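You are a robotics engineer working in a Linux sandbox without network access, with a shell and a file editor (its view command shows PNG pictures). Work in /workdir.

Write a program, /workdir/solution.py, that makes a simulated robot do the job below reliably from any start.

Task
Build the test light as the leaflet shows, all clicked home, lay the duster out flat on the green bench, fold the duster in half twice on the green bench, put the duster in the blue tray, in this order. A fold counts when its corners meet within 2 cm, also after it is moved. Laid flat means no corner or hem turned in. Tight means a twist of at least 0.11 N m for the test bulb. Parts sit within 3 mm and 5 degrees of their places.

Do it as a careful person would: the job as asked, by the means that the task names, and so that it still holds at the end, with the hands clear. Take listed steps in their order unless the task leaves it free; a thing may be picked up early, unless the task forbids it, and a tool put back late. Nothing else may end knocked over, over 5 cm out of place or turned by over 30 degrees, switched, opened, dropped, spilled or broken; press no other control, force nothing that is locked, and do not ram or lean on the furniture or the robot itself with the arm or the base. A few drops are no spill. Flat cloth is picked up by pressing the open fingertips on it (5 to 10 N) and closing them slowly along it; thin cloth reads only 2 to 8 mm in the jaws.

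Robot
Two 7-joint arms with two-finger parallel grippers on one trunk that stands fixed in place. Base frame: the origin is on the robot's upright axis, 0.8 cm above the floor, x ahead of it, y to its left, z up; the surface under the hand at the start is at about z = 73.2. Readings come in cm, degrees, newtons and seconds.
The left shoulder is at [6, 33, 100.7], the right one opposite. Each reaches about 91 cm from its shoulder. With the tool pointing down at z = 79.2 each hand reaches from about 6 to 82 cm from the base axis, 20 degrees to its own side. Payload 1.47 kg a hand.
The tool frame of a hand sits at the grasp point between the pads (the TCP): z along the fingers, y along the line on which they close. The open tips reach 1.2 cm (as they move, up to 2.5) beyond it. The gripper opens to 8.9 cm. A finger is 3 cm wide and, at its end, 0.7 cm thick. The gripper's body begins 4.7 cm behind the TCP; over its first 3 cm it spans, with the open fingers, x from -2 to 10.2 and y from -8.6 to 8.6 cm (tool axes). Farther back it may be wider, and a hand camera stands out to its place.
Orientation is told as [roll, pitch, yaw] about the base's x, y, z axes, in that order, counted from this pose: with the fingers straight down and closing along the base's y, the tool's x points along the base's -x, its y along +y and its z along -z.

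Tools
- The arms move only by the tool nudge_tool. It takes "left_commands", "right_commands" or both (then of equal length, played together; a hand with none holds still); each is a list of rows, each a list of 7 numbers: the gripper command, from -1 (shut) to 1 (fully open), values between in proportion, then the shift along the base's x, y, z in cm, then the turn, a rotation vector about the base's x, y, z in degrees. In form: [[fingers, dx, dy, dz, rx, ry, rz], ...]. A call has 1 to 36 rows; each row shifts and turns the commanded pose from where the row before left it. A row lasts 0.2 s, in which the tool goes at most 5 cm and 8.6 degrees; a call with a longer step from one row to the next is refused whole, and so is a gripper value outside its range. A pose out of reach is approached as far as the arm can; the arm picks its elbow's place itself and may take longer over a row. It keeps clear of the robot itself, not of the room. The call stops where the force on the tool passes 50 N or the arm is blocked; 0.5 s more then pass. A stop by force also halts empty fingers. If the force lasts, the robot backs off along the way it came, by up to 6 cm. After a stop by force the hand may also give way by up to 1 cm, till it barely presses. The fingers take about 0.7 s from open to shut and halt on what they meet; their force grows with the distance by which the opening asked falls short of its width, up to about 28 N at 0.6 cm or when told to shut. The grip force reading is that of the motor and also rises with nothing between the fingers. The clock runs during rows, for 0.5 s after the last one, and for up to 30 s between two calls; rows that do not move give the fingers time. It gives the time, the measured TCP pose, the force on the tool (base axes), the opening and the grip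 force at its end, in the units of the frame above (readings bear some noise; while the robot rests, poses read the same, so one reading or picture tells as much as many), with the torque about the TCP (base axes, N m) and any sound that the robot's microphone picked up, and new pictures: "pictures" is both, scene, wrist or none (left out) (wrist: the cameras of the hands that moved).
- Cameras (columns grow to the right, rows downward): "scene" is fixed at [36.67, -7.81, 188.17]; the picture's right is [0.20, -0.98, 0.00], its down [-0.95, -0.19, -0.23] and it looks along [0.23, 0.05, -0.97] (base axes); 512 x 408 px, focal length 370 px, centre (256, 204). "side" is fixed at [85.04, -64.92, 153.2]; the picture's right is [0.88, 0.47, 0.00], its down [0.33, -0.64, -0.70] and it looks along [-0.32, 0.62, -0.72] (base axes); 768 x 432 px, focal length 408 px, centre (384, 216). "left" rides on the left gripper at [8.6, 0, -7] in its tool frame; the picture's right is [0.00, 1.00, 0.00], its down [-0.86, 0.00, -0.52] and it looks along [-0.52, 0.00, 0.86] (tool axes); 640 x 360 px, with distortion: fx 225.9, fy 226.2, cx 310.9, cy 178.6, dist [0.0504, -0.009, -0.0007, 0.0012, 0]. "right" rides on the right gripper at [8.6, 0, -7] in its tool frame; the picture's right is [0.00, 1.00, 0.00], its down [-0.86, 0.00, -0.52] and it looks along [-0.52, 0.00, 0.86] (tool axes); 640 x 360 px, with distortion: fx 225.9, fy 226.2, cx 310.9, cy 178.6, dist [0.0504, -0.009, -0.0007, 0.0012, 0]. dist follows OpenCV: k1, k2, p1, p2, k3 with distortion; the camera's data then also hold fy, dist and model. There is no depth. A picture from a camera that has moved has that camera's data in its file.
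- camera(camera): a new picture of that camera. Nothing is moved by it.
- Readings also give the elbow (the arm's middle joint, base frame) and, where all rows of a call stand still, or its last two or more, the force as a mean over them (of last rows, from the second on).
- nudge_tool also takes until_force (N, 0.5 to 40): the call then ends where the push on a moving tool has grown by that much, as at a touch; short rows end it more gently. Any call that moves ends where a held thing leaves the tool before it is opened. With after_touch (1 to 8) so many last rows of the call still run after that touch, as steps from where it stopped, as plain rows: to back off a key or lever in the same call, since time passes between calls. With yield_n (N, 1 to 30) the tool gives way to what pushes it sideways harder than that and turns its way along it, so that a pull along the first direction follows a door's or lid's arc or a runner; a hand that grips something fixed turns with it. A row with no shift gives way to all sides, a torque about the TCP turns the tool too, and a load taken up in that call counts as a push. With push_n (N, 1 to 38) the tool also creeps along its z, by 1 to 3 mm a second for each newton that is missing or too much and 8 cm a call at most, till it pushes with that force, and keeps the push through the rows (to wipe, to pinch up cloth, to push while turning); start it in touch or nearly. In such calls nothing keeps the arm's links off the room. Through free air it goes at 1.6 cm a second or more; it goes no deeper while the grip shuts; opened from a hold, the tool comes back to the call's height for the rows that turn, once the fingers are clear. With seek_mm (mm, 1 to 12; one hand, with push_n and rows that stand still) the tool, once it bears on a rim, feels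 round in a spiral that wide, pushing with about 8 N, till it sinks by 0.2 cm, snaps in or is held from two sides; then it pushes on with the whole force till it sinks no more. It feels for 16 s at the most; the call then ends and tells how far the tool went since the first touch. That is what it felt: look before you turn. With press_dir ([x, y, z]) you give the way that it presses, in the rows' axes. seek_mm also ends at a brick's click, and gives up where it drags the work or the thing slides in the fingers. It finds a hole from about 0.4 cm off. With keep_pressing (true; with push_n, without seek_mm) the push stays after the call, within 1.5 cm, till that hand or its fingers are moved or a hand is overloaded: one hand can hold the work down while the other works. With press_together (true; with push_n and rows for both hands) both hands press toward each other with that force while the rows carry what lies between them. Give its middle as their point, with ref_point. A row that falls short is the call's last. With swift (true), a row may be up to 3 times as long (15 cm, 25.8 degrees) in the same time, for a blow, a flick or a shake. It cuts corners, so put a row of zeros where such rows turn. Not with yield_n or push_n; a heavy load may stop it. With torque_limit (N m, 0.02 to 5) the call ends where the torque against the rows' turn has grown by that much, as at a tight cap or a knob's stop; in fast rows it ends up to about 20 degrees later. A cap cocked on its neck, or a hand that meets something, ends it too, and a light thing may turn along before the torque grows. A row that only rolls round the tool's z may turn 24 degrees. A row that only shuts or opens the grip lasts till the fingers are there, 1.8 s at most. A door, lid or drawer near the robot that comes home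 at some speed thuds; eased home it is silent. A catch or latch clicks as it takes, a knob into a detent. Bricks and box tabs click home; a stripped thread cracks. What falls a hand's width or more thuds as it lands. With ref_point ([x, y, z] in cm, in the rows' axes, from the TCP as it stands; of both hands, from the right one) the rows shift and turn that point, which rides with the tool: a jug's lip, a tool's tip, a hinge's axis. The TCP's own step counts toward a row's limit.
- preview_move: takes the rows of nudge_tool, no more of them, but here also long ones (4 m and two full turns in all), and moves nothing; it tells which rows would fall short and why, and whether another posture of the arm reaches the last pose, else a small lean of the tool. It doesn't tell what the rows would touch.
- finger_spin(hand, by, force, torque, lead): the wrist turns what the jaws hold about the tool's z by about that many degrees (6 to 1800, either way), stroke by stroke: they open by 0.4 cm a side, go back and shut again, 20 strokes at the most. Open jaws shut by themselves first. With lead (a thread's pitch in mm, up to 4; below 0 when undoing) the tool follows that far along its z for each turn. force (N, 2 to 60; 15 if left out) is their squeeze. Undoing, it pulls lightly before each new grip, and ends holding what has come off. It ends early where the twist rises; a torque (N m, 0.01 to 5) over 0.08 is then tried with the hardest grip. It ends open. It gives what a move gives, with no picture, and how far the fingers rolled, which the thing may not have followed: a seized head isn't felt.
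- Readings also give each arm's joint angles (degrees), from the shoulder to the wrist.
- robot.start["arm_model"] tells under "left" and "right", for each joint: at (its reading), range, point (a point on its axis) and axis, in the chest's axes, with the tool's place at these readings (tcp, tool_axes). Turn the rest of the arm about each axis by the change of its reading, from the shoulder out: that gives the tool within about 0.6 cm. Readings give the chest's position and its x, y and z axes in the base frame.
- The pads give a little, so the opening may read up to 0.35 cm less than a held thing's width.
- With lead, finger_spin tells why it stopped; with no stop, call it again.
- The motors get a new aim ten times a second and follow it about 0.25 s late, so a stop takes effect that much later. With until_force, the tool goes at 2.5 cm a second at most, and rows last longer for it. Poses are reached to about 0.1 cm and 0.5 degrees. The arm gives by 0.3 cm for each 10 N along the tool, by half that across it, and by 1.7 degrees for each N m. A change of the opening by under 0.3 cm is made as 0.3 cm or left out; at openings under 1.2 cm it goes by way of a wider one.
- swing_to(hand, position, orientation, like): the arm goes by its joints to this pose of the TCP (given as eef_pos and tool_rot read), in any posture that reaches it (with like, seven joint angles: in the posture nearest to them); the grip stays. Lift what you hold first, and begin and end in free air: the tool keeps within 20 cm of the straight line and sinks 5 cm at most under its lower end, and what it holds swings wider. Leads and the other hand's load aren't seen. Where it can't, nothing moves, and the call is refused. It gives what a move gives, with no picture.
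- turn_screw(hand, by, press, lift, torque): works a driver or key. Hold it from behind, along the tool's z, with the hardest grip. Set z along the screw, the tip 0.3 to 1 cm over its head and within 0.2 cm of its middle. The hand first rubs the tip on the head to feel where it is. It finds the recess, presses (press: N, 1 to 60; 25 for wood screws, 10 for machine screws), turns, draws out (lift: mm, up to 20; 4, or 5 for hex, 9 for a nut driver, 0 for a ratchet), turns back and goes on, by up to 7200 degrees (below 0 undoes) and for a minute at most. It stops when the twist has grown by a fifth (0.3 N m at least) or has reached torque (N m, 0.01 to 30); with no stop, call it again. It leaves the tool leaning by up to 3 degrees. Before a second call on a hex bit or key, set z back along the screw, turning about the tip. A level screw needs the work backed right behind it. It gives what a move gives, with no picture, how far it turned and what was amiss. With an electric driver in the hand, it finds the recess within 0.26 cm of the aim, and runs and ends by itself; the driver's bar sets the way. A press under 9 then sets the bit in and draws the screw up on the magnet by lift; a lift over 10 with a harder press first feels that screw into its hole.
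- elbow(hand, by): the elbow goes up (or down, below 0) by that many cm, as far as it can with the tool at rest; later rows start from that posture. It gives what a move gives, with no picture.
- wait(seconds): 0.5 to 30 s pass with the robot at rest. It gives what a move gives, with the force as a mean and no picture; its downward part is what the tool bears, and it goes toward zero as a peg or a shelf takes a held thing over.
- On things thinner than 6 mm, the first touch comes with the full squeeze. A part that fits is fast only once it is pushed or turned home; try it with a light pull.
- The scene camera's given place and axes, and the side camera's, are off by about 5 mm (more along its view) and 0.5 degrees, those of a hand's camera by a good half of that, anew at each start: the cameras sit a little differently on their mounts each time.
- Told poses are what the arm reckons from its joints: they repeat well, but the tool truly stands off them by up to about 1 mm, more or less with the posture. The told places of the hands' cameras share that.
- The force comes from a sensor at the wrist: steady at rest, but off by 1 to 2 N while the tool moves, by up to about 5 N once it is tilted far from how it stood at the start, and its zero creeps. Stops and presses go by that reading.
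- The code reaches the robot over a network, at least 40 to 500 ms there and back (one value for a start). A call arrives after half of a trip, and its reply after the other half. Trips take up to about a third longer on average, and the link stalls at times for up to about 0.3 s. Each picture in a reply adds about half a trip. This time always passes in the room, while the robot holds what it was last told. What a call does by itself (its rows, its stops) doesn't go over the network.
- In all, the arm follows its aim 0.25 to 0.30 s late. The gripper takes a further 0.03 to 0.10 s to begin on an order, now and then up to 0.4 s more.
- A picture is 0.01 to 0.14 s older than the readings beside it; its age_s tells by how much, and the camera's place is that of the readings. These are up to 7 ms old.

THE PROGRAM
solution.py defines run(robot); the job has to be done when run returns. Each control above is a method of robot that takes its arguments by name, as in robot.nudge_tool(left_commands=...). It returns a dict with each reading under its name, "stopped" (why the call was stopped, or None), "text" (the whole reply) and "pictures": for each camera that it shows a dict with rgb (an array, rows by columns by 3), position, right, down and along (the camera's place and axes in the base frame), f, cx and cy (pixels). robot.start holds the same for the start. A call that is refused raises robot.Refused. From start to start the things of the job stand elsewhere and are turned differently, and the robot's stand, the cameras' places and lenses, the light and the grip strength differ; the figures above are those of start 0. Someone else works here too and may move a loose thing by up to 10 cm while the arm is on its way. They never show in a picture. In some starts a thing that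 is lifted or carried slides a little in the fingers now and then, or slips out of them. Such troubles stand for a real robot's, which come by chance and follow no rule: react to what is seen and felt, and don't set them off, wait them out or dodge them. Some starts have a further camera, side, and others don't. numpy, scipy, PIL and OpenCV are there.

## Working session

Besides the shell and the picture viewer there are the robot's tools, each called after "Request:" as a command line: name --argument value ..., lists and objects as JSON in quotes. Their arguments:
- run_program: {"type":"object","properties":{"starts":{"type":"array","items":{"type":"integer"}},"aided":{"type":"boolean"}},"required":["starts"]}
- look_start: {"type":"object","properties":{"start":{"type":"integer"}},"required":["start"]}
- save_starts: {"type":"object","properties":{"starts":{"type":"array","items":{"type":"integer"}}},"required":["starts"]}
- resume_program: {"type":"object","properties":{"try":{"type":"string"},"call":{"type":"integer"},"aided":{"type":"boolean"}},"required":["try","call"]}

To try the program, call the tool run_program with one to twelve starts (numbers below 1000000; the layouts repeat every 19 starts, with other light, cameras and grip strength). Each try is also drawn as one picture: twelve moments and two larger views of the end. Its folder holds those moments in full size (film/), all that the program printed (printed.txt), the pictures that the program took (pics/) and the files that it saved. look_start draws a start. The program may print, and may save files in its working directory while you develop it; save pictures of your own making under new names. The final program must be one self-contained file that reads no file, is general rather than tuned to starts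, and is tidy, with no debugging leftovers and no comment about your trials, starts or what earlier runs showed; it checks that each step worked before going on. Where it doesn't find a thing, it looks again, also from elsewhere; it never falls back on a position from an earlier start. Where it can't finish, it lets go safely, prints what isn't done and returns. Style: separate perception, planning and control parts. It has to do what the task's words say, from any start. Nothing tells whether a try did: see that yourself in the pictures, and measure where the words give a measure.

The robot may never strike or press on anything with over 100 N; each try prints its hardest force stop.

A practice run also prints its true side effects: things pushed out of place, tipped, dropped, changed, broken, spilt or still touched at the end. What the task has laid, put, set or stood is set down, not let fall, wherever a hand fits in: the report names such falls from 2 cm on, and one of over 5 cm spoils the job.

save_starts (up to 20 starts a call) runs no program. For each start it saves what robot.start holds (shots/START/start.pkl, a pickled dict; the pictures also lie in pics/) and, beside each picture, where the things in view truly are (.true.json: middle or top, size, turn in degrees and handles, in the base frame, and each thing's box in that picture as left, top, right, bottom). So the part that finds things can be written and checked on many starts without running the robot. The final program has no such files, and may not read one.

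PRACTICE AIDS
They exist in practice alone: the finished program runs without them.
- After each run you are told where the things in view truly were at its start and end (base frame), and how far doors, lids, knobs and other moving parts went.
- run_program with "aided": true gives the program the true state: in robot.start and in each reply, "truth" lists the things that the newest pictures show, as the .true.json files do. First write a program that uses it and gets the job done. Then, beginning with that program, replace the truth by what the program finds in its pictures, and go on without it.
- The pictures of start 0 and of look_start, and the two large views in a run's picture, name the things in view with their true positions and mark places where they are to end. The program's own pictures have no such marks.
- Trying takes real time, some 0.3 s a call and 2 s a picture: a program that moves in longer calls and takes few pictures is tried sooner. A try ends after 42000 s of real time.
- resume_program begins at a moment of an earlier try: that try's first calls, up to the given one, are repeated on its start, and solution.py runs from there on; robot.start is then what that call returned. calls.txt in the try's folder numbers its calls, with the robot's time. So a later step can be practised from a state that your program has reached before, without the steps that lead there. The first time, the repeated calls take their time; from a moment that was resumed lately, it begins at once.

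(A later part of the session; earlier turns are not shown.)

Request:
resume_program --try "012_start0" --call 32 --aided true

```text
start 0: the program crashed; ended at 109 s after 27 calls; force stops 1, the hardest at 50 N; side effects: wl switch is still touched; picture: runs/014_start0/film.png
truly, at the start (base frame, cm): skirt ring middle [49.9, 7.2, 74.1], turned -20.0 degrees; bulb holder middle [47.7, -13.7, 75.2], turned -111.0 degrees; test bulb middle [46.7, -5.9, 75.1], turned -150.0 degrees; switch module middle [41.1, -17.2, 74.4], turned -87.0 degrees; fuse bridge middle [73.8, -14.7, 73.9], turned 166.0 degrees; pilot neon middle [56.5, 2.7, 73.9], turned -66.0 degrees; probe terminal middle [74.8, -7.2, 73.9], turned -104.0 degrees; duster middle [63.7, 20.2, 75.1], its own corners [[54.6, 23.7, 73.3], [59.8, 17.1, 73.3], [67.5, 6.4, 74.4], [69.7, 28.3, 73.3]], 32% lying open; green bench top [69.8, -27.5, 73.2], turned -94.0 degrees; blue tray top [60.3, 47.0, 73.6], turned -94.0 degrees; solder reel middle [55.4, -38.4, 77.5], turned -94.0 degrees; folded beige shorts middle [52.0, -40.7, 75.6], turned -93.0 degrees; folded beige shorts middle [50.0, -42.1, 74.0], turned -96.0 degrees; red tape middle [48.3, -46.4, 77.4], turned -94.0 degrees
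truly, at the end (base frame, cm): skirt ring middle [59.1, -2.8, 78.1], turned -25.0 degrees; bulb holder middle [59.1, -2.8, 77.4], turned 158.0 degrees; test bulb middle [59.1, -2.8, 81.8], turned 132.0 degrees; switch module middle [58.6, -8.9, 79.7], turned -94.0 degrees; fuse bridge middle [73.8, -14.7, 73.9], turned 166.0 degrees; pilot neon middle [56.5, 2.7, 73.9], turned -66.0 degrees; probe terminal middle [74.8, -7.2, 73.9], turned -104.0 degrees; duster middle [63.7, 20.2, 75.1], its own corners [[54.6, 23.7, 73.3], [59.8, 17.1, 73.3], [67.5, 6.4, 74.4], [69.7, 28.3, 73.3]], 32% lying open; green bench top [69.8, -27.5, 73.2], turned -94.0 degrees; blue tray top [60.3, 47.0, 73.6], turned -94.0 degrees; solder reel middle [55.4, -38.4, 77.5], turned -94.0 degrees; folded beige shorts middle [52.0, -40.7, 75.6], turned -93.0 degrees; blue tray middle [60.3, 47.0, 74.6], turned -94.0 degrees; folded beige shorts middle [50.0, -42.1, 74.0], turned -96.0 degrees; leaflet middle [93.1, -8.1, 86.5], turned -97.0 degrees; red tape middle [48.3, -46.4, 77.4], turned -94.0 degrees
Traceback (most recent call last):
  File "solution.py", line 407, in run
    n='switch module'; pick(tipp(at_height(pos(n),.9),attitude(7),2.2),2.2); insert(n,(0,-.5),R,2.2,.9,2.8,4.5)
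                                                                             ~~~~~~^^^^^^^^^^^^^^^^^^^^^^^^^^^^
  File "solution.py", line 389, in insert
    P=tipp([*seat,rim+h+0.4],R,w); r.move(pose_of(at_height(r.pose[:3,3],17),r.aim[:3,:3]),pose_of(at_height(P[:3,3],17),R),raised(P,1)); r.move(P,step=1,until_force=5); rep('over',n)
                                   ~~~~~~^^^^^^^^^^^^^^^^^^^^^^^^^^^^^^^^^^^^^^^^^^^^^^^^^^^^^^^^^^^^^^^^^^^^^^^^^^^^^^^^^^^^^^^^^^^^^^^
  File "solution.py", line 304, in move
    raise Mishap(reply["stopped"])
<run_path>.Mishap: stopped in row 12 (right hand): the force on the tool passed its limit at 50 N (the readings are from after the stop); the commanded pose is now the measured one
```

```bash
cd /workdir && cat runs/014_start0/log.txt | sed 's/stopped in row .* (right hand): the force on the tool changed by as much as was asked/TOUCH/'; python dev/crops.py 014_start0 140
```

```text
  12 6 tiltpick bulb [-12.35   1.4    1.9 ] -149.0 80 tip [-12.55   2.19   1.69] w 4.39 F [ 0.2 -0.3  2.8] 
  18 8 over bulb [-0.21  5.56 10.6 ] -148.0 10 tip [ 0.07  5.9  11.2 ] w 4.39 F [-0.3  0.3 -0.4] 
  21 10 touch bulb [-0.31  5.55 10.  ] -148.0 10 tip [ 0.07  5.86 10.72] w 4.39 F [0.3 0.2 0.3] TOUCH
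  23 12 let go bulb [0.72 5.22 9.1 ] -143.0 15 tip [ 0.04  5.66 11.19] w 7.05 F [-0.1 -0.2  0. ] 
  27 14 upright bulb [0.72 5.22 9.1 ] -143.0 15 tip [0.09 5.58 9.97] w 7.05 F [ 0.  -0.2 -0.3] 
  35    # 15 finger_spin STOPPED it has come off its thread and is still held
  35 16 spin bulb [-0.01  5.57  8.6 ] 132.0 0 tip [0.03 5.51 9.34] w 4.39 F [ 0.2 -0.4  0.2] heard: pop | fingers rolled: 86.0 | strokes: 2 | stopped: it has come off its thread and is still held
  47    # 23 nudge_tool STOPPED stopped in row 12 (right hand): the force on the tool passed its limit at 50 N (the readings are from after the stop); the commanded pose is now the measured one
```

View /workdir/view/a.png

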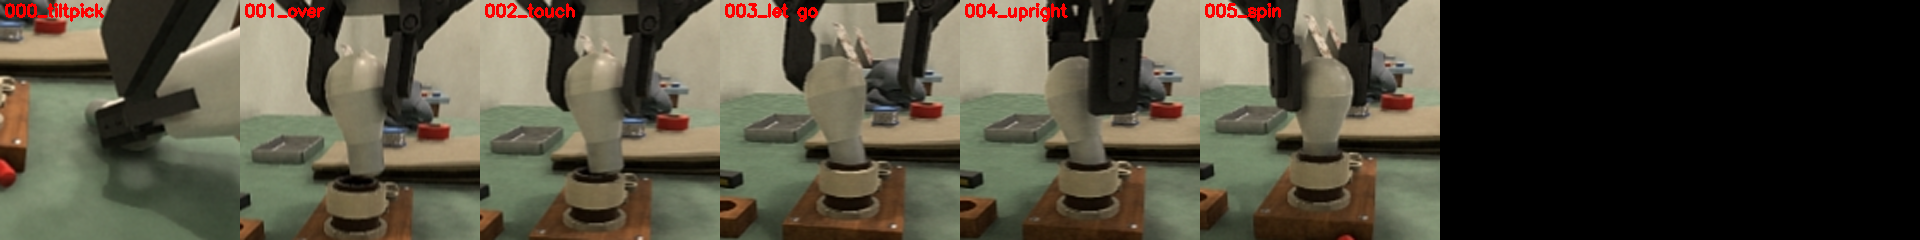

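```bash
cd /workdir && grep -n spin runs/014_start0/calls.txt; python - <<'E'
s=open('dev/e2.py').read()
a=s.index("    r.asked=5.6"); b=s.index("    for i in range(6):")
s=s[:a]+"    n='test bulb'; r.fingers(5.6,5.6); rep('open',n)\n"+s[b:]
s=s.replace("        if x['stopped']: break\n","        log(pos('bulb holder'),TRUTH['bulb holder']['yaw'])\n        if x['stopped'] and 'come off' not in x['stopped']: break\n        r.fingers(5.6,5.6)\n")
s=s.replace("attitude(7),2.2),2.2); insert(n,(0,-.5),R,2.2,.9,2.8,4.5)","attitude(-83),4),4); insert(n,(0,-.5),attitude(-90),4,.9,2.8,4.5)")
open('dev/e2.py','w').write(s)
E
./build.sh dev/e2.py
```

```text
51:51 96.4 s finger_spin
```

Request:
resume_program --try "014_start0" --call 51 --aided true

```text
start 0: the program crashed; ended at 288 s after 50 calls; force stops 0; side effects: none; picture: runs/015_start0/film.png
truly, at the start (base frame, cm): skirt ring middle [49.9, 7.2, 74.1], turned -20.0 degrees; bulb holder middle [47.7, -13.7, 75.2], turned -111.0 degrees; test bulb middle [46.7, -5.9, 75.1], turned -150.0 degrees; switch module middle [41.1, -17.2, 74.4], turned -87.0 degrees; fuse bridge middle [73.8, -14.7, 73.9], turned 166.0 degrees; pilot neon middle [56.5, 2.7, 73.9], turned -66.0 degrees; probe terminal middle [74.8, -7.2, 73.9], turned -104.0 degrees; duster middle [63.7, 20.2, 75.1], its own corners [[54.6, 23.7, 73.3], [59.8, 17.1, 73.3], [67.5, 6.4, 74.4], [69.7, 28.3, 73.3]], 32% lying open; green bench top [69.8, -27.5, 73.2], turned -94.0 degrees; blue tray top [60.3, 47.0, 73.6], turned -94.0 degrees; solder reel middle [55.4, -38.4, 77.5], turned -94.0 degrees; folded beige shorts middle [52.0, -40.7, 75.6], turned -93.0 degrees; folded beige shorts middle [50.0, -42.1, 74.0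], turned -96.0 degrees; red tape middle [48.3, -46.4, 77.4], turned -94.0 degrees
truly, at the end (base frame, cm): skirt ring middle [59.1, -2.9, 78.3], turned 28.0 degrees; bulb holder middle [59.1, -2.9, 77.6], turned -151.0 degrees; test bulb middle [59.1, -2.9, 81.6], turned -140.0 degrees; switch module middle [58.7, -8.6, 76.6], turned -94.0 degrees; fuse bridge middle [73.8, -14.7, 73.9], turned 166.0 degrees; pilot neon middle [56.5, 2.7, 73.9], turned -66.0 degrees; probe terminal middle [74.8, -7.2, 73.9], turned -104.0 degrees; duster middle [63.7, 20.2, 75.1], its own corners [[54.6, 23.7, 73.3], [59.8, 17.1, 73.3], [67.5, 6.4, 74.4], [69.7, 28.3, 73.3]], 32% lying open; green bench top [69.8, -27.5, 73.2], turned -94.0 degrees; blue tray top [60.3, 47.0, 73.6], turned -94.0 degrees; solder reel middle [55.4, -38.4, 77.5], turned -94.0 degrees; blue tray middle [60.3, 47.0, 74.6], turned -94.0 degrees; folded beige shorts middle [52.0, -40.7, 75.6], turned -93.0 degrees; leaflet middle [93.1, -8.1, 86.5], turned -97.0 degrees; folded beige shorts middle [50.0, -42.1, 74.0], turned -96.0 degrees; red tape middle [48.3, -46.4, 77.4], turned -94.0 degrees
Traceback (most recent call last):
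  File "solution.py", line 406, in run
    n='fuse bridge'; stand(n,-10-90,2.2,3.6,(-14,0),-90)
                     ~~~~~^^^^^^^^^^^^^^^^^^^^^^^^^^^^^^
  File "solution.py", line 403, in stand
    c=pos(n); d=heading(az); a=57; R1=attitude(az,d*a); corner=np.r_[c[:2]-d*(L_/2-.4),.1]; P=tipp(corner+R1[:,0]*1.55,R1,w); pick(P,w); rep('tiltpick',n)
                                                                                                                              ~~~~^^^^^
  File "solution.py", line 379, in pick
    def pick(P,w): r.move(pose_of(at_height(r.aim[:3,3],18),r.aim[:3,:3])); r.swing(raised(P,15)); r.move(raised(P,3),opening=min(w+1.6,8.88)); r.move(P,step=1,until_force=6); r.fingers(w+.5,0,0)
                                                                            ~~~~~~~^^^^^^^^^^^^^^
  File "solution.py", line 315, in swing
    reply = self.link.call("swing_to", hand=self.side, position=target[:3, 3].tolist(),
  File "solution.py", line 346, in _logged
    try: r=_call(self,name,**kw)
           ~~~~~^^^^^^^^^^^^^^^^
  File "solution.py", line 225, in call
    raise Mishap(f"{name} was refused: {refusal}") from None
<run_path>.Mishap: swing_to was refused: it found no way there; nothing moved
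```

```bash
cd /workdir && cat runs/015_start0/log.txt | sed 's/stopped in row .* (right hand): the force on the tool changed by as much as was asked/TOUCH/'; python dev/crops.py 015_start0 140
```

```text
  36 2 open bulb [-0.01  5.57  8.6 ] 132.0 0 tip [0.01 5.52 9.53] w 5.56 F [ 0.1  0.  -0.2] heard: snap
  55    # 3 finger_spin STOPPED it has come off its thread and is still held
  55 4 spin bulb [0.   5.47 8.4 ] -139.0 0 tip [0.04 5.49 9.25] w 4.39 F [-0.2  0.6  0.1] heard: pop | fingers rolled: 270.0 | strokes: 3 | stopped: it has come off its thread and is still held
  55 [0.   5.47 4.2 ] 81.0
  67    # 6 finger_spin STOPPED it has come off its thread and is still held
  68 7 spin bulb [-0.01  5.57  8.4 ] -138.0 0 tip [-0.06  5.54  9.22] w 4.39 F [-0.2 -0.3 -0.2] heard: pop | fingers rolled: 0.0 | strokes: 1 | stopped: it has come off its thread and is still held
  68 [-0.01  5.57  4.2 ] 82.0
  94 10 spin bulb [0.   5.47 8.3 ] -139.0 0 tip [-0.02  5.51  9.53] w 6.47 F [ 0.1 -0.3 -0.2] fingers rolled: 360.0 | strokes: 3
  94 [0.   5.47 4.2 ] 133.0
 125 13 spin bulb [0.   5.47 8.4 ] -139.0 0 tip [-0.06  5.68  9.58] w 6.47 F [ 0.  -0.4 -0.4] fingers rolled: 360.0 | strokes: 3
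 125 [0.   5.47 4.4 ] -152.0
 159 16 spin bulb [0.   5.47 8.4 ] -139.0 0 tip [0.09 5.45 9.57] w 6.47 F [-0.1 -0.4 -0.4] fingers rolled: 360.0 | strokes: 3
 159 [0.   5.47 4.4 ] -151.0
 192 19 spin bulb [0.   5.47 8.4 ] -140.0 0 tip [-0.02  5.45  9.46] w 6.47 F [-0.2 -0.5 -0.4] fingers rolled: 360.0 | strokes: 3
 192 [0.   5.47 4.4 ] -151.0
 207 29 over module [-0.08 -0.55  4.4 ] -94.0 0 tip [-0.03 -0.46  4.08] w 4.0 F [-0.1 -0.4 -0.6] 
 209 31 touch module [ 0.01 -0.44  4.  ] -94.0 0 tip [-0.01 -0.44  3.71] w 4.0 F [-0.4 -0.7 -0.2] TOUCH
 233 33 seek module [-0.11 -0.15  3.5 ] -94.0 1 tip [-0.08 -0.15  3.21] w 4.0 F [  2.8 -13.8  10.1] the right tool went since the first touch: [-0.16, 0.32, -0.49]
 240 38 press module [-0.   -0.24  3.5 ] -94.0 1 tip [ 0.16 -0.43  4.56] w 0.0 F [-4.1 -1.3 10.1] 
 242 39 press module [ 0.09 -0.13  3.5 ] -94.0 3 tip [ 0.22 -0.41  4.53] w 0.0 F [-6.2 -3.  17.6] 
 244 40 press module [ 0.09 -0.13  3.5 ] -94.0 3 tip [ 0.21 -0.41  4.51] w 0.0 F [-9.7 -4.8 25.9] 
 247 41 press module [-0.   -0.24  3.4 ] -94.0 0 tip [ 0.08 -0.46  4.42] w 0.0 F [-11.   -5.6  31.9] heard: snap
 248 42 press module [-0.   -0.24  3.4 ] -94.0 0 tip [ 0.09 -0.45  4.41] w 0.0 F [-12.8  -5.6  37.5] 
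 250 44 left module [-0.   -0.24  3.4 ] -94.0 0 tip [-0.4  -0.77  5.89] w 0.0 F [-0.1 -0.5 -1. ] 
 251    # 46 swing_to was refused: it found no way there; nothing moved
```

View /workdir/view/a.png

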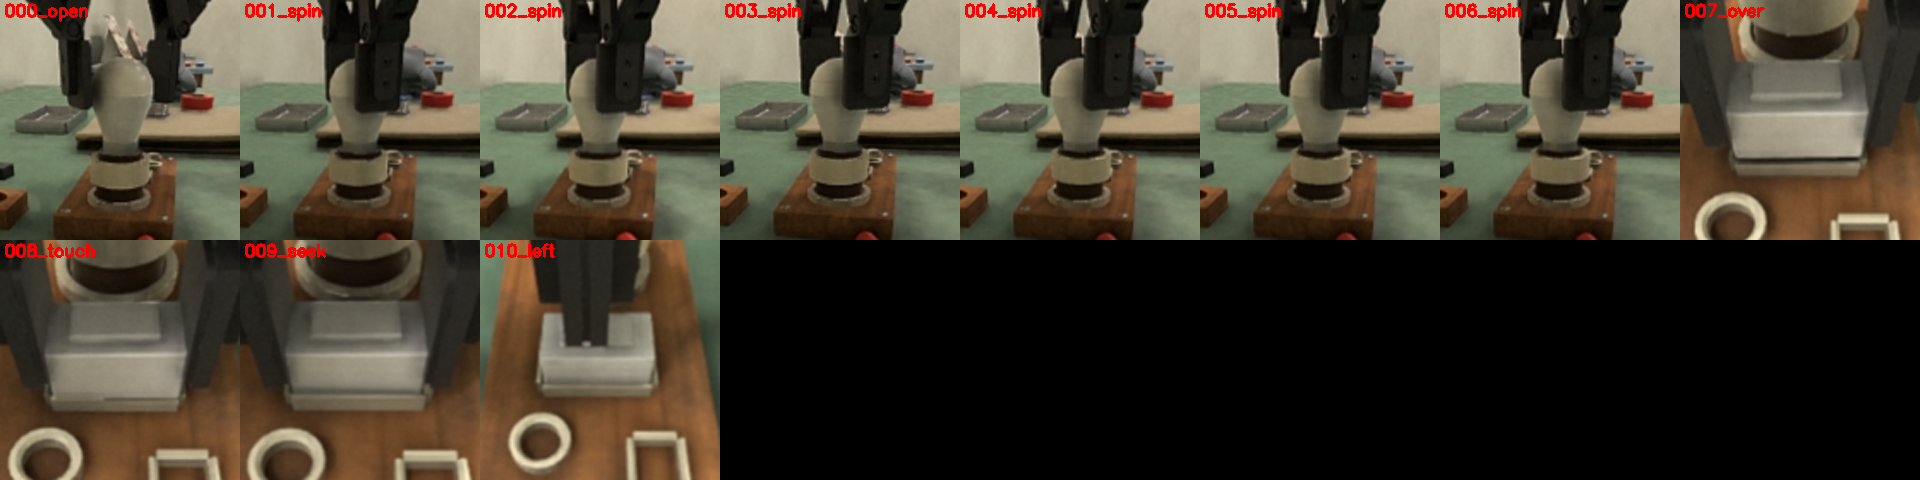

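```bash
cd /workdir
cat >> dev/hooks.py <<'E'
def rig(robot):
    fix_start(robot)
    L=Link(robot); T=shot_truth(start_id()); F=true_frame(T); TRUTH.update(T)
    l,r=Hand(L,'left'),Hand(L,'right'); l.frame=r.frame=F
    for h in (l,r): h.asked=0 if h.read('grasp_force')>8 else h.opening
    for t in robot.start.get('truth') or []:
        if t['name']!='blue tray': TRUTH[t['name']]=t
    return L,l,r,F
def tipp(p,R,w): return pose_of(np.array(p,float)-R[:,2]*tip_reach(w),R)
E
cat > dev/e3.py <<'E'
def run(robot):
    L,l,r,F=rig(robot)
    pos=lambda n:apply(inverse(F),TRUTH[n]['centre'])
    def rep(tag,x,n='bulb holder'):
        l.view(); log(_N[0],tag,pos(n),TRUTH[n]['yaw'],TRUTH[n]['tilt'],'tcp',r.pose[:3,3],r.read('tool_rot'),'F',r.read('wrist_force'),'T',r.read('ft_torque'),extra(x))
    def home():
        x=r.fingers(*[0]*14,push_n=34,yield_n=1.5); rep('yield',x); x=r.fingers(*[0]*10,push_n=1,yield_n=1); rep('ease',x)
    home()
    for i in range(12):
        x=r.play([[-1,0,0,0,0,0,-1]]); rep('twist',x)
        if 'pop' in x['text']: break
    home()
    for i in range(12):
        x=r.play([[-1,0,0,0,0.6,0,0]],ref_point=[0,0,-4]); rep('bend',x)
        if 'pop' in x['text']: break
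    r.move(pose_of(r.pose[:3,3],attitude(0)))
    home()
    for i in range(12):
        x=r.play([[-1,0,0,0.12,0,0,0]]); rep('pull',x)
        if 'pop' in x['text']: break
E
./build.sh dev/e3.py
```

```text
(no output)
```

Request:
resume_program --try "012_start0" --call 12 --aided true

```text
start 0: the program ran to its end; ended at 87 s after 89 calls; force stops 0; side effects: wl holder is still touched; picture: runs/016_start0/film.png
truly, at the start (base frame, cm): skirt ring middle [49.9, 7.2, 74.1], turned -20.0 degrees; bulb holder middle [47.7, -13.7, 75.2], turned -111.0 degrees; test bulb middle [46.7, -5.9, 75.1], turned -150.0 degrees; switch module middle [41.1, -17.2, 74.4], turned -87.0 degrees; fuse bridge middle [73.8, -14.7, 73.9], turned 166.0 degrees; pilot neon middle [56.5, 2.7, 73.9], turned -66.0 degrees; probe terminal middle [74.8, -7.2, 73.9], turned -104.0 degrees; duster middle [63.7, 20.2, 75.1], its own corners [[54.6, 23.7, 73.3], [59.8, 17.1, 73.3], [67.5, 6.4, 74.4], [69.7, 28.3, 73.3]], 32% lying open; green bench top [69.8, -27.5, 73.2], turned -94.0 degrees; blue tray top [60.3, 47.0, 73.6], turned -94.0 degrees; solder reel middle [55.4, -38.4, 77.5], turned -94.0 degrees; folded beige shorts middle [52.0, -40.7, 75.6], turned -93.0 degrees; folded beige shorts middle [50.0, -42.1, 74.0], turned -96.0 degrees; red tape middle [48.3, -46.4, 77.4], turned -94.0 degrees
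truly, at the end (base frame, cm): skirt ring middle [49.9, 7.2, 74.1], turned -20.0 degrees; bulb holder middle [59.0, -2.7, 78.8], turned 164.0 degrees; test bulb middle [46.7, -5.9, 75.1], turned -150.0 degrees; switch module middle [41.1, -17.2, 74.4], turned -87.0 degrees; fuse bridge middle [73.8, -14.7, 73.9], turned 166.0 degrees; pilot neon middle [56.5, 2.7, 73.9], turned -66.0 degrees; probe terminal middle [74.8, -7.2, 73.9], turned -104.0 degrees; duster middle [63.7, 20.2, 75.1], its own corners [[54.6, 23.7, 73.3], [59.8, 17.1, 73.3], [67.5, 6.4, 74.4], [69.7, 28.3, 73.3]], 32% lying open; green bench top [69.8, -27.5, 73.2], turned -94.0 degrees; blue tray top [60.3, 47.0, 73.6], turned -94.0 degrees; blue tray middle [60.3, 47.0, 74.6], turned -94.0 degrees; leaflet middle [93.1, -8.1, 86.5], turned -97.0 degrees; solder reel middle [55.4, -38.4, 77.5], turned -94.0 degrees; folded beige shorts middle [52.0, -40.7, 75.6], turned -93.0 degrees; folded beige shorts middle [50.0, -42.1, 74.0], turned -96.0 degrees
```

```bash
cd /workdir && cat runs/016_start0/log.txt
```

```text
  39 2 yield [0.   5.47 4.2 ] 163.0 0 tcp [0.02 5.49 6.87] [  0.   -0.4 176.5] F [ 2.2  0.9 32.2] T [0.03 0.04 0.02] heard: snap
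  44 4 ease [0.   5.47 4.2 ] 163.0 0 tcp [0.02 5.49 6.87] [  0.   -0.5 176.5] F [2.4 0.6 1.4] T [-0.01 -0.01  0.  ] 
  46 6 twist [0.   5.47 4.2 ] 163.0 0 tcp [0.02 5.49 6.87] [  0.   -0.4 176.4] F [3.1 0.3 1.2] T [0.   0.05 0.49] 
  48 8 twist [0.   5.47 4.2 ] 163.0 0 tcp [0.01 5.49 6.87] [  0.   -0.3 175.8] F [3.  0.  1.4] T [0.02 0.03 0.74] 
  50 10 twist [0.   5.47 4.2 ] 163.0 0 tcp [-0.    5.49  6.87] [  0.   -0.3 174.4] F [ 0.4 -0.9  2.5] T [0.01 0.   0.65] 
  51 12 twist [0.   5.47 4.2 ] 163.0 0 tcp [-0.    5.49  6.87] [  0.1  -0.3 173.5] F [ 0.5 -0.3  2.3] T [-0.04  0.    0.64] 
  53 14 twist [0.   5.47 4.2 ] 163.0 0 tcp [-0.    5.49  6.86] [  0.1  -0.2 172.5] F [ 0.5 -0.4  2.6] T [-0.03  0.02  0.57] 
  55 16 twist [0.   5.47 4.2 ] 163.0 0 tcp [0.01 5.49 6.86] [  0.1  -0.2 171.4] F [ 0.4 -0.4  2.7] T [-0.03  0.    0.54] 
  56 18 twist [0.   5.47 4.2 ] 163.0 0 tcp [-0.01  5.49  6.86] [  0.1  -0.5 170.2] F [ 0.7 -0.1  2.8] T [-0.07  0.06  0.46] 
  58 20 twist [0.   5.47 4.2 ] 163.0 0 tcp [-0.    5.49  6.86] [  0.1  -0.5 169.2] F [ 0.6 -0.4  2.9] T [-0.03  0.02  0.52] 
  59 22 twist [0.   5.47 4.2 ] 163.0 0 tcp [-0.01  5.49  6.85] [  0.   -0.5 168.1] F [ 0.6 -0.6  2.9] T [-0.01  0.04  0.51] 
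  61 24 twist [0.   5.47 4.2 ] 163.0 0 tcp [-0.02  5.49  6.85] [  0.   -0.6 167.4] F [ 0.4 -0.5  2.8] T [-0.01  0.01  0.49] 
  63 26 twist [0.   5.47 4.2 ] 163.0 0 tcp [-0.06  5.52  6.86] [ -0.1  -0.6 166.1] F [ 0.1 -0.3  2.8] T [-0.03 -0.01  0.46] 
  65 28 twist [0.   5.47 4.2 ] 163.0 0 tcp [-0.08  5.53  6.85] [ -0.1  -0.6 165.3] F [ 0.2 -0.3  2.8] T [-0.02  0.    0.44] 
  70 30 yield [0.   5.47 4.2 ] 163.0 0 tcp [0.01 5.49 6.46] [  0.1   0.3 163.1] F [ 1.3  0.2 32.4] T [0.03 0.05 0.45] 
  74 32 ease [0.   5.47 4.2 ] 163.0 0 tcp [0.02 5.5  6.47] [  0.2   0.  162.4] F [1.2 0.  0.5] T [0.03 0.02 0.45] 
  76 34 bend [0.   5.47 4.2 ] 163.0 0 tcp [0.02 5.49 6.48] [ -0.1  -0.1 162. ] F [ 0.6  1.8 -0.4] T [-0.02  0.03  0.47] 
  78 36 bend [0.   5.47 4.2 ] 163.0 0 tcp [0.03 5.48 6.48] [ -0.2  -0.3 161.8] F [-0.3  2.8  1.3] T [-0.23  0.04  0.44] 
  79 38 bend [0.   5.47 4.2 ] 163.0 0 tcp [0.02 5.46 6.49] [ -0.5  -0.3 161.7] F [0.  3.8 1.4] T [-0.54  0.15  0.23] 
  81 40 bend [0.   5.47 4.2 ] 163.0 0 tcp [0.03 5.45 6.49] [ -0.8  -0.5 161.5] F [-0.4  3.6  2. ] T [-0.57  0.1   0.2 ] 
  83 42 bend [0.   5.47 4.2 ] 163.0 0 tcp [0.05 5.44 6.48] [ -1.3  -0.6 161.3] F [1.1 4.2 1.4] T [-0.67  0.14  0.22] 
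  84 44 bend [0.   5.47 4.2 ] 163.0 0 tcp [0.05 5.43 6.49] [ -1.7  -0.8 161.3] F [1.6 5.4 1.4] T [-0.78  0.19  0.06] 
  86 46 bend [0.   5.47 4.2 ] 163.0 0 tcp [0.05 5.42 6.5 ] [ -2.1  -1.  161.5] F [1.6 5.5 1.6] T [-0.86  0.19 -0.01] 
  88 48 bend [0.   5.47 4.2 ] 163.0 0 tcp [0.07 5.4  6.51] [ -2.6  -1.4 161.6] F [1.5 6.2 1.5] T [-0.93  0.22  0.05] 
  90 50 bend [0.   5.47 4.2 ] 163.0 0 tcp [0.05 5.39 6.57] [ -3.5  -1.2 161.3] F [3.8 7.1 0.1] T [-0.87  0.19  0.08] 
  91 52 bend [0.   5.47 4.2 ] 163.0 0 tcp [0.05 5.38 6.57] [ -3.8  -1.3 161.4] F [3.6 7.  0.4] T [-0.87  0.19  0.03] 
  93 54 bend [0.   5.47 4.2 ] 163.0 0 tcp [0.05 5.36 6.59] [ -4.5  -1.6 161.5] F [3.7 7.6 0.2] T [-0.8   0.21  0.  ] 
  94 56 bend [0.   5.47 4.2 ] 163.0 0 tcp [0.05 5.34 6.61] [ -5.2  -1.8 161.6] F [2.7 7.2 1.7] T [-0.9   0.2   0.01] 
 102 59 yield [0.   5.47 4.2 ] 163.0 0 tcp [0.35 5.49 6.45] [ -0.4  -0.4 176.7] F [-0.8 -0.8 33.8] T [-0.13  0.09 -0.28] 
 106 61 ease [0.   5.47 4.2 ] 163.0 0 tcp [0.35 5.49 6.45] [ -0.4  -0.4 176.8] F [-0.3 -1.8  2.9] T [-0.24 -0.04 -0.22] 
 108 63 pull [0.   5.47 4.2 ] 163.0 0 tcp [0.34 5.49 6.45] [ -0.4  -0.2 176.8] F [ 4.5  0.1 -1.8] T [-0.28  0.12 -0.15] 
 110 65 pull [0.   5.47 4.2 ] 163.0 0 tcp [0.34 5.49 6.45] [ -0.4  -0.1 176.7] F [ 5.3  0.3 -3.2] T [-0.24  0.05 -0.12] 
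 112 67 pull [0.   5.47 4.2 ] 163.0 0 tcp [0.33 5.49 6.46] [ -0.4  -0.1 176.7] F [ 5.8  0.8 -4.8] T [-0.25  0.02 -0.19] 
 114 69 pull [0.   5.47 4.2 ] 163.0 0 tcp [0.33 5.49 6.46] [ -0.4  -0.1 176.7] F [ 6.6  1.2 -6.3] T [-0.22 -0.02 -0.15] 
 116 71 pull [0.   5.47 4.2 ] 163.0 0 tcp [0.33 5.49 6.46] [ -0.4   0.  176.7] F [ 7.1  1.5 -7.8] T [-0.19 -0.08 -0.18] 
 117 73 pull [0.   5.47 4.2 ] 163.0 0 tcp [0.33 5.49 6.46] [ -0.4   0.  176.7] F [ 8.1  2.  -9.5] T [-0.19 -0.07 -0.2 ] 
 119 75 pull [0.   5.47 4.2 ] 163.0 0 tcp [0.33 5.49 6.46] [ -0.4   0.  176.7] F [ 10.5   3.3 -13.3] T [-0.15 -0.16 -0.14] 
 121 77 pull [0.   5.47 4.2 ] 163.0 0 tcp [0.32 5.49 6.46] [ -0.4   0.1 176.7] F [ 10.6   3.4 -14.3] T [-0.15 -0.21 -0.18] 
 123 79 pull [0.   5.47 4.2 ] 163.0 0 tcp [0.32 5.49 6.46] [ -0.4   0.1 176.7] F [ 11.3   3.9 -15.6] T [-0.2  -0.13 -0.24] 
 125 81 pull [0.   5.47 4.2 ] 163.0 0 tcp [0.32 5.49 6.46] [ -0.4   0.1 176.8] F [ 11.8   3.9 -17.5] T [-0.02 -0.36 -0.07] 
 127 83 pull [0.   5.47 4.2 ] 163.0 0 tcp [0.32 5.49 6.46] [ -0.4   0.1 176.8] F [ 11.1   3.9 -18.7] T [-0.06 -0.35 -0.11] 
 129 85 pull [-0.11  5.67  5.6 ] 164.0 0 tcp [0.3  5.62 7.82] [ -0.8  -0.2 177.7] F [ 0.   0.1 -0.6] T [-0.01  0.01  0.  ] heard: pop
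```

```bash
cd /workdir
cat > dev/e3.py <<'E'
def run(robot):
    L,l,r,F=rig(robot)
    pos=lambda n:apply(inverse(F),TRUTH[n]['centre'])
    def rep(tag,x,n='test bulb'):
        l.view(); log(_N[0],tag,pos(n),TRUTH[n]['yaw'],TRUTH[n]['tilt'],'H',pos('bulb holder')[2:],TRUTH['bulb holder']['yaw'],'tcp',r.pose[:3,3],r.read('tool_rot')[2],'F',r.read('wrist_force'),'T',r.read('ft_torque')[2],extra(x)[:90])
    rep('start',L.reading)
    r.move(pose_of([0,5.5,11.5],attitude(-60))); x=r.fingers(6,5.4,4.9,4.9); rep('loose',x)
    x=r.move(pose_of([0,5.5,11.5],attitude(120))); rep('loose',x)
    for stroke in range(4):
        x=r.fingers(4.6,3.8,3.8); rep('grip',x)
        x=r.fingers(*[3.8]*5,push_n=10,yield_n=1.5); rep('push',x)
        for k in range(3):
            x=r.play([r.row(np.eye(4),pose_of(rotation=turn(-UP*8)))]*8,push_n=10,yield_n=1.5,torque_limit=0.05); rep('turn',x)
            if x['stopped']: break
        if x['stopped']: break
        r.fingers(5.6,5.6); r.move(pose_of([0,5.5,11.5],attitude(120)))
    for i in range(25):
        x=r.play([r.row(np.eye(4),pose_of(rotation=turn(-UP*4)))]); rep('step',x)
E
./build.sh dev/e3.py
```

```text
(no output)
```

Request:
resume_program --try "014_start0" --call 49 --aided true

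```text
start 0: the program ran to its end; ended at 177 s after 92 calls; force stops 0; side effects: wl bulb is still touched; picture: runs/017_start0/film.png
truly, at the start (base frame, cm): skirt ring middle [49.9, 7.2, 74.1], turned -20.0 degrees; bulb holder middle [47.7, -13.7, 75.2], turned -111.0 degrees; test bulb middle [46.7, -5.9, 75.1], turned -150.0 degrees; switch module middle [41.1, -17.2, 74.4], turned -87.0 degrees; fuse bridge middle [73.8, -14.7, 73.9], turned 166.0 degrees; pilot neon middle [56.5, 2.7, 73.9], turned -66.0 degrees; probe terminal middle [74.8, -7.2, 73.9], turned -104.0 degrees; duster middle [63.7, 20.2, 75.1], its own corners [[54.6, 23.7, 73.3], [59.8, 17.1, 73.3], [67.5, 6.4, 74.4], [69.7, 28.3, 73.3]], 32% lying open; green bench top [69.8, -27.5, 73.2], turned -94.0 degrees; blue tray top [60.3, 47.0, 73.6], turned -94.0 degrees; solder reel middle [55.4, -38.4, 77.5], turned -94.0 degrees; folded beige shorts middle [52.0, -40.7, 75.6], turned -93.0 degrees; folded beige shorts middle [50.0, -42.1, 74.0], turned -96.0 degrees; red tape middle [48.3, -46.4, 77.4], turned -94.0 degrees
truly, at the end (base frame, cm): skirt ring middle [59.0, -3.1, 78.3], turned -164.0 degrees; bulb holder middle [59.0, -3.0, 77.6], turned 17.0 degrees; test bulb middle [59.0, -3.1, 81.6], turned -7.0 degrees; switch module middle [41.1, -17.2, 74.4], turned -87.0 degrees; fuse bridge middle [73.8, -14.7, 73.9], turned 166.0 degrees; pilot neon middle [56.5, 2.7, 73.9], turned -66.0 degrees; probe terminal middle [74.8, -7.2, 73.9], turned -104.0 degrees; duster middle [63.7, 20.2, 75.1], its own corners [[54.6, 23.7, 73.3], [59.8, 17.1, 73.3], [67.5, 6.4, 74.4], [69.7, 28.3, 73.3]], 32% lying open; green bench top [69.8, -27.5, 73.2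], turned -94.0 degrees; blue tray top [60.3, 47.0, 73.6], turned -94.0 degrees; blue tray middle [60.3, 47.0, 74.6], turned -94.0 degrees; leaflet middle [93.1, -8.1, 86.5], turned -97.0 degrees; solder reel middle [55.4, -38.4, 77.5], turned -94.0 degrees; folded beige shorts middle [52.0, -40.7, 75.6], turned -93.0 degrees; folded beige shorts middle [50.0, -42.1, 74.0], turned -96.0 degrees
```

```bash
cd /workdir && cat runs/017_start0/log.txt
```

```text
  24 1 start [0.72 5.22 9.1 ] -143.0 15 H [4.2] 163.0 tcp [ 0.09  5.58 11.81] -154.3 F [ 0.2 -0.1 -0.4] T 0.0 
  28 4 loose [0.53 5.01 9.1 ] -141.0 13 H [4.2] 163.0 tcp [ 0.03  5.43 11.47] 116.2 F [ 0.1 -0.1 -0.2] T 0.0 
  34 6 loose [0.   5.47 8.7 ] -142.0 0 H [4.2] 163.0 tcp [-0.06  5.4  11.37] -63.7 F [ 0.2 -0.5 -0.1] T 0.0 
  36 8 grip [0.   5.47 8.7 ] -142.0 0 H [4.2] 163.0 tcp [ 0.01  5.45 11.43] -63.8 F [ 0.6  0.2 -0.1] T 0.0 
  38 10 push [0.   5.47 8.7 ] -142.0 0 H [4.2] 163.0 tcp [ 0.02  5.46 11.43] -63.8 F [-0.2 -0.7  9.1] T 0.01 
  43 12 turn [0.   5.47 8.6 ] 155.0 0 H [4.2] 163.0 tcp [-0.04  5.45 11.36] -127.6 F [-1.3 -0.3  8.9] T 0.03 
  47 14 turn [0.   5.47 8.6 ] 91.0 1 H [4.2] 161.0 tcp [-0.06  5.43 11.31] 168.4 F [0.3 0.3 9.6] T 0.03 heard: pop
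  53 16 turn [0.   5.47 8.5 ] 26.0 1 H [4.2] 161.0 tcp [-0.03  5.53 11.22] 104.1 F [1.  0.7 9.2] T 0.03 
  62 20 grip [-0.19  5.36  8.7 ] 27.0 2 H [4.5] 162.0 tcp [-0.3   5.31 10.54] -63.9 F [ 0.  -0.1 -0.2] T 0.01 heard: pop
  65 22 push [-0.1   5.47  8.6 ] 27.0 2 H [4.4] 162.0 tcp [-0.18  5.41 10.44] -63.9 F [-0.6 -0.8  8.9] T 0.0 
  71 24 turn [-0.1   5.47  8.5 ] -37.0 1 H [4.4] 150.0 tcp [-0.13  5.45 10.37] -127.9 F [-0.1  0.   9.6] T 0.0 
  76 26 turn [0.   5.47 8.5 ] -101.0 0 H [4.4] 142.0 tcp [-0.07  5.46 10.32] 168.2 F [0.4 0.  9.3] T 0.02 
  81 28 turn [0.   5.47 8.4 ] -165.0 0 H [4.3] 134.0 tcp [-0.06  5.44 10.28] 104.3 F [-0.5 -0.2 10.3] T 0.0 
  90 32 grip [-0.3   5.45  8.5 ] -165.0 3 H [4.4] 133.0 tcp [-0.35  5.26 10.63] -64.2 F [ 0.  -0.4 -0.2] T 0.0 
  94 34 push [-0.2   5.46  8.5 ] -166.0 3 H [4.4] 133.0 tcp [-0.24  5.35 10.61] -64.2 F [ 0.  -0.4  9. ] T 0.0 
 101 36 turn [-0.1   5.47  8.4 ] 130.0 1 H [4.4] 119.0 tcp [-0.25  5.38 10.52] -128.3 F [-0.7  0.1  9.3] T 0.02 
 105 38 turn [0.   5.47 8.4 ] 92.0 0 H [4.4] 116.0 tcp [-0.24  5.41 10.49] -166.3 F [0.1 0.  0.2] T -0.01 stopped in row 6 (right hand): the torque grew by the amount asked
 106 40 step [0.   5.47 8.4 ] 89.0 0 H [4.4] 113.0 tcp [-0.24  5.42 10.49] -170.0 F [ 0.   0.  -0.3] T 0.0 
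 108 42 step [0.   5.47 8.4 ] 85.0 0 H [4.4] 109.0 tcp [-0.22  5.41 10.49] -174.0 F [ 0.1  0.4 -0.4] T 0.0 
 110 44 step [0.   5.47 8.4 ] 80.0 0 H [4.4] 104.0 tcp [-0.23  5.43 10.49] -178.3 F [ 0.2 -0.3 -0.4] T 0.0 
 112 46 step [0.   5.47 8.4 ] 77.0 0 H [4.4] 101.0 tcp [-0.21  5.43 10.49] 177.9 F [ 0.3  0.1 -0.3] T 0.0 
 113 48 step [0.   5.47 8.4 ] 73.0 0 H [4.4] 97.0 tcp [-0.21  5.44 10.48] 173.8 F [ 0.1 -0.1 -0.4] T 0.01 
 115 50 step [0.01 5.37 8.4 ] 69.0 0 H [4.4] 93.0 tcp [-0.19  5.41 10.49] 169.9 F [-0.1  1.3 -0.2] T 0.0 
 117 52 step [0.01 5.37 8.4 ] 65.0 1 H [4.4] 89.0 tcp [-0.18  5.41 10.49] 166.0 F [-0.8  2.  -0.2] T 0.02 
 119 54 step [0.01 5.37 8.4 ] 61.0 0 H [4.4] 85.0 tcp [-0.19  5.45 10.48] 161.8 F [-0.2  2.1 -0.5] T 0.01 
 121 56 step [0.01 5.37 8.4 ] 57.0 0 H [4.4] 81.0 tcp [-0.18  5.46 10.49] 157.8 F [-0.4  2.  -0.3] T 0.01 
 123 58 step [0.01 5.37 8.4 ] 53.0 1 H [4.4] 77.0 tcp [-0.17  5.48 10.51] 153.9 F [ 0.1  1.5 -0.1] T -0.01 
 125 60 step [0.01 5.37 8.4 ] 49.0 1 H [4.4] 73.0 tcp [-0.19  5.46 10.51] 149.9 F [0.1 1.7 0. ] T 0.01 
 126 62 step [0.01 5.37 8.4 ] 45.0 1 H [4.4] 69.0 tcp [-0.21  5.46 10.52] 145.9 F [ 1.1  2.1 -0.4] T 0.01 
 128 64 step [0.01 5.37 8.4 ] 40.0 1 H [4.4] 64.0 tcp [-0.19  5.46 10.52] 141.8 F [ 1.2  2.2 -0.5] T -0.01 
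 131 66 step [0.01 5.37 8.4 ] 37.0 1 H [4.4] 61.0 tcp [-0.16  5.44 10.53] 137.8 F [ 2.2  2.2 -0.4] T 0.02 
 133 68 step [0.01 5.37 8.4 ] 33.0 1 H [4.4] 57.0 tcp [-0.16  5.47 10.52] 133.9 F [ 0.9  1.6 -0.4] T 0.0 
 135 70 step [0.01 5.37 8.4 ] 28.0 1 H [4.4] 52.0 tcp [-0.14  5.47 10.52] 129.7 F [ 1.4  1.5 -0.3] T 0.0 
 137 72 step [0.01 5.37 8.4 ] 25.0 1 H [4.4] 49.0 tcp [-0.14  5.46 10.53] 125.8 F [ 1.3  1.7 -0.3] T 0.0 
 139 74 step [0.01 5.37 8.4 ] 21.0 1 H [4.4] 45.0 tcp [-0.15  5.46 10.53] 121.9 F [ 1.3  1.7 -0.4] T -0.01 
 142 76 step [0.01 5.27 8.4 ] 16.0 2 H [4.4] 40.0 tcp [-0.15  5.43 10.53] 117.8 F [ 2.2  0.9 -0.1] T 0.01 
 144 78 step [0.01 5.37 8.4 ] 12.0 1 H [4.4] 36.0 tcp [-0.17  5.47 10.53] 113.6 F [ 2.5  1.4 -0.4] T 0.0 
 146 80 step [-0.09  5.27  8.4 ] 8.0 2 H [4.4] 32.0 tcp [-0.18  5.42 10.5 ] 109.6 F [1.8 0.9 1.3] T 0.0 
 148 82 step [-0.09  5.27  8.4 ] 5.0 2 H [4.4] 29.0 tcp [-0.14  5.43 10.5 ] 106.0 F [1.9 0.6 1.2] T 0.02 
 150 84 step [-0.09  5.27  8.4 ] 0.0 2 H [4.4] 24.0 tcp [-0.2   5.43 10.5 ] 101.8 F [2.4 0.4 1.4] T 0.01 
 153 86 step [-0.09  5.27  8.4 ] -3.0 2 H [4.4] 21.0 tcp [-0.17  5.44 10.5 ] 98.0 F [3.5 1.  0. ] T 0.0 
 155 88 step [-0.09  5.27  8.4 ] -7.0 2 H [4.4] 17.0 tcp [-0.16  5.4  10.51] 93.9 F [3.2 1.  0.3] T 0.01 
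```

```bash
cd /workdir && sed -n '50,66p' runs/017_start0/calls.txt | tr '\n' ';'; cat > dev/e3.py <<'E'
def run(robot):
    L,l,r,F=rig(robot)
    pos=lambda n:apply(inverse(F),TRUTH[n]['centre'])
    def rep(tag,x,n='test bulb'):
        l.view(); log(tag,pos(n)[2:],TRUTH[n]['yaw'],TRUTH[n]['tilt'],'H',pos('bulb holder')[2:],TRUTH['bulb holder']['yaw'],r.pose[:3,3],'F',r.read('wrist_force'),'T',r.read('ft_torque'),extra(x)[:90])
    rep('start',L.reading)
    for i in range(22):
        x=r.play([r.row(np.eye(4),pose_of(rotation=turn(-UP*8)))]); rep('step',x)
E
./build.sh dev/e3.py
```

```text
50 92.0 s wait;51 92.1 s camera;52 92.2 s camera;53 92.4 s camera;54 92.6 s camera;55 95.5 s nudge_tool;56 97.3 s nudge_tool;57 97.4 s camera;58 102.4 s nudge_tool;59 102.5 s camera;60 104.1 s nudge_tool;61 104.2 s camera;62 105.9 s nudge_tool;63 106.0 s camera;64 109.0 s nudge_tool;65 109.1 s camera;66 111.4 s nudge_tool;
```

Request:
resume_program --try "017_start0" --call 62 --aided true

```text
start 0: the program ran to its end; ended at 130 s after 49 calls; force stops 0; side effects: wl bulb is still touched; picture: runs/018_start0/film.png
truly, at the start (base frame, cm): skirt ring middle [49.9, 7.2, 74.1], turned -20.0 degrees; bulb holder middle [47.7, -13.7, 75.2], turned -111.0 degrees; test bulb middle [46.7, -5.9, 75.1], turned -150.0 degrees; switch module middle [41.1, -17.2, 74.4], turned -87.0 degrees; fuse bridge middle [73.8, -14.7, 73.9], turned 166.0 degrees; pilot neon middle [56.5, 2.7, 73.9], turned -66.0 degrees; probe terminal middle [74.8, -7.2, 73.9], turned -104.0 degrees; duster middle [63.7, 20.2, 75.1], its own corners [[54.6, 23.7, 73.3], [59.8, 17.1, 73.3], [67.5, 6.4, 74.4], [69.7, 28.3, 73.3]], 32% lying open; green bench top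 [69.8, -27.5, 73.2], turned -94.0 degrees; blue tray top [60.3, 47.0, 73.6], turned -94.0 degrees; solder reel middle [55.4, -38.4, 77.5], turned -94.0 degrees; folded beige shorts middle [52.0, -40.7, 75.6], turned -93.0 degrees; folded beige shorts middle [50.0, -42.1, 74.0], turned -96.0 degrees; red tape middle [48.3, -46.4, 77.4], turned -94.0 degrees
truly, at the end (base frame, cm): skirt ring middle [59.2, -2.8, 78.1], turned -21.0 degrees; bulb holder middle [59.1, -2.9, 77.4], turned 161.0 degrees; test bulb middle [59.1, -2.9, 81.7], turned 42.0 degrees; switch module middle [41.1, -17.2, 74.4], turned -87.0 degrees; fuse bridge middle [73.8, -14.7, 73.9], turned 166.0 degrees; pilot neon middle [56.5, 2.7, 73.9], turned -66.0 degrees; probe terminal middle [74.8, -7.2, 73.9], turned -104.0 degrees; duster middle [63.7, 20.2, 75.1], its own corners [[54.6, 23.7, 73.3], [59.8, 17.1, 73.3], [67.5, 6.4, 74.4], [69.7, 28.3, 73.3]], 32% lying open; green bench top [69.8, -27.5, 73.2], turned -94.0 degrees; blue tray top [60.3, 47.0, 73.6], turned -94.0 degrees; blue tray middle [60.3, 47.0, 74.6], turned -94.0 degrees; leaflet middle [93.1, -8.1, 86.5], turned -97.0 degrees; solder reel middle [55.4, -38.4, 77.5], turned -94.0 degrees; folded beige shorts middle [52.0, -40.7, 75.6], turned -93.0 degrees; folded beige shorts middle [50.0, -42.1, 74.0], turned -96.0 degrees
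```

```bash
cd /workdir && cat runs/018_start0/log.txt
```

```text
  22 start [8.7] -142.0 0 H [4.2] 163.0 [ 0.04  5.45 11.44] F [-0.2 -0.6  9.1] T [-0.02  0.04  0.01] 
  24 step [8.7] -150.0 0 H [4.2] 163.0 [ 0.04  5.44 11.43] F [-0.7 -0.4  9.1] T [-0.04 -0.02  0.03] 
  25 step [8.7] -157.0 0 H [4.2] 163.0 [ 0.04  5.43 11.42] F [-1.1 -0.5  8.8] T [-0.06 -0.01  0.03] 
  27 step [8.7] -166.0 0 H [4.2] 163.0 [ 0.03  5.44 11.41] F [-1.4 -1.6  9.3] T [-0.07  0.    0.02] 
  29 step [8.6] -173.0 0 H [4.2] 163.0 [ 0.02  5.43 11.4 ] F [-0.7 -0.5  9.2] T [-0.05 -0.02  0.03] 
  30 step [8.6] 179.0 0 H [4.2] 163.0 [ 0.01  5.43 11.39] F [-0.6 -1.5  9.4] T [-0.08  0.    0.03] 
  32 step [8.6] 170.0 0 H [4.2] 163.0 [ 0.    5.43 11.35] F [-0.4  0.   7.1] T [-0.04 -0.09  0.02] heard: pop
  34 step [8.6] 162.0 0 H [4.2] 162.0 [ 0.02  5.47 11.34] F [-0.5 -0.2  6.8] T [-0.05 -0.07  0.02] 
  36 step [8.6] 155.0 0 H [4.2] 162.0 [ 0.02  5.46 11.34] F [-0.6  0.   7.5] T [-0.02 -0.03  0.03] 
  37 step [8.6] 147.0 0 H [4.2] 162.0 [ 0.01  5.44 11.33] F [-0.3  0.3  7.4] T [-0.03 -0.04  0.02] 
  39 step [8.6] 139.0 0 H [4.2] 162.0 [ 0.01  5.44 11.32] F [-0.1  0.   6.9] T [-0.04 -0.05  0.02] 
  41 step [8.6] 130.0 0 H [4.2] 162.0 [ 0.    5.44 11.32] F [-0.3  0.   6.9] T [-0.02 -0.02  0.02] 
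  43 step [8.6] 123.0 0 H [4.2] 161.0 [ 0.    5.44 11.31] F [-0.3  0.   6.8] T [-0.05 -0.02  0.02] 
  44 step [8.6] 115.0 0 H [4.2] 161.0 [-0.04  5.45 11.3 ] F [-0.5  0.3  7.4] T [-0.12  0.06  0.01] 
  46 step [8.6] 107.0 0 H [4.2] 161.0 [-0.01  5.45 11.32] F [-0.7  0.1  7.3] T [-0.05 -0.03  0.01] 
  48 step [8.6] 98.0 0 H [4.2] 161.0 [-0.04  5.47 11.31] F [-1.5 -0.3  8. ] T [-0.1   0.1   0.01] 
  50 step [8.6] 91.0 0 H [4.2] 161.0 [-0.03  5.47 11.3 ] F [-0.8  0.1  7.5] T [-0.05 -0.02  0.01] 
  52 step [8.5] 83.0 0 H [4.2] 161.0 [-0.04  5.48 11.29] F [-0.5  0.2  7.3] T [-0.09  0.02  0.03] 
  53 step [8.5] 75.0 0 H [4.2] 161.0 [-0.01  5.45 11.29] F [-0.8 -0.6  7.9] T [-0.14  0.12  0.02] 
  55 step [8.5] 67.0 1 H [4.2] 161.0 [-0.04  5.48 11.28] F [-1.5 -0.1  7.9] T [-0.11  0.13  0.02] 
  57 step [8.5] 59.0 0 H [4.2] 161.0 [-0.02  5.49 11.27] F [-0.3  0.2  5.6] T [-0.06  0.    0.02] 
  59 step [8.5] 51.0 1 H [4.2] 161.0 [-0.04  5.48 11.27] F [-1.2 -0.2  6.2] T [-0.08  0.07  0.02] 
  61 step [8.5] 42.0 1 H [4.2] 161.0 [-0.05  5.5  11.26] F [-1.3  0.3  6.5] T [-0.08  0.18  0.03] 
```

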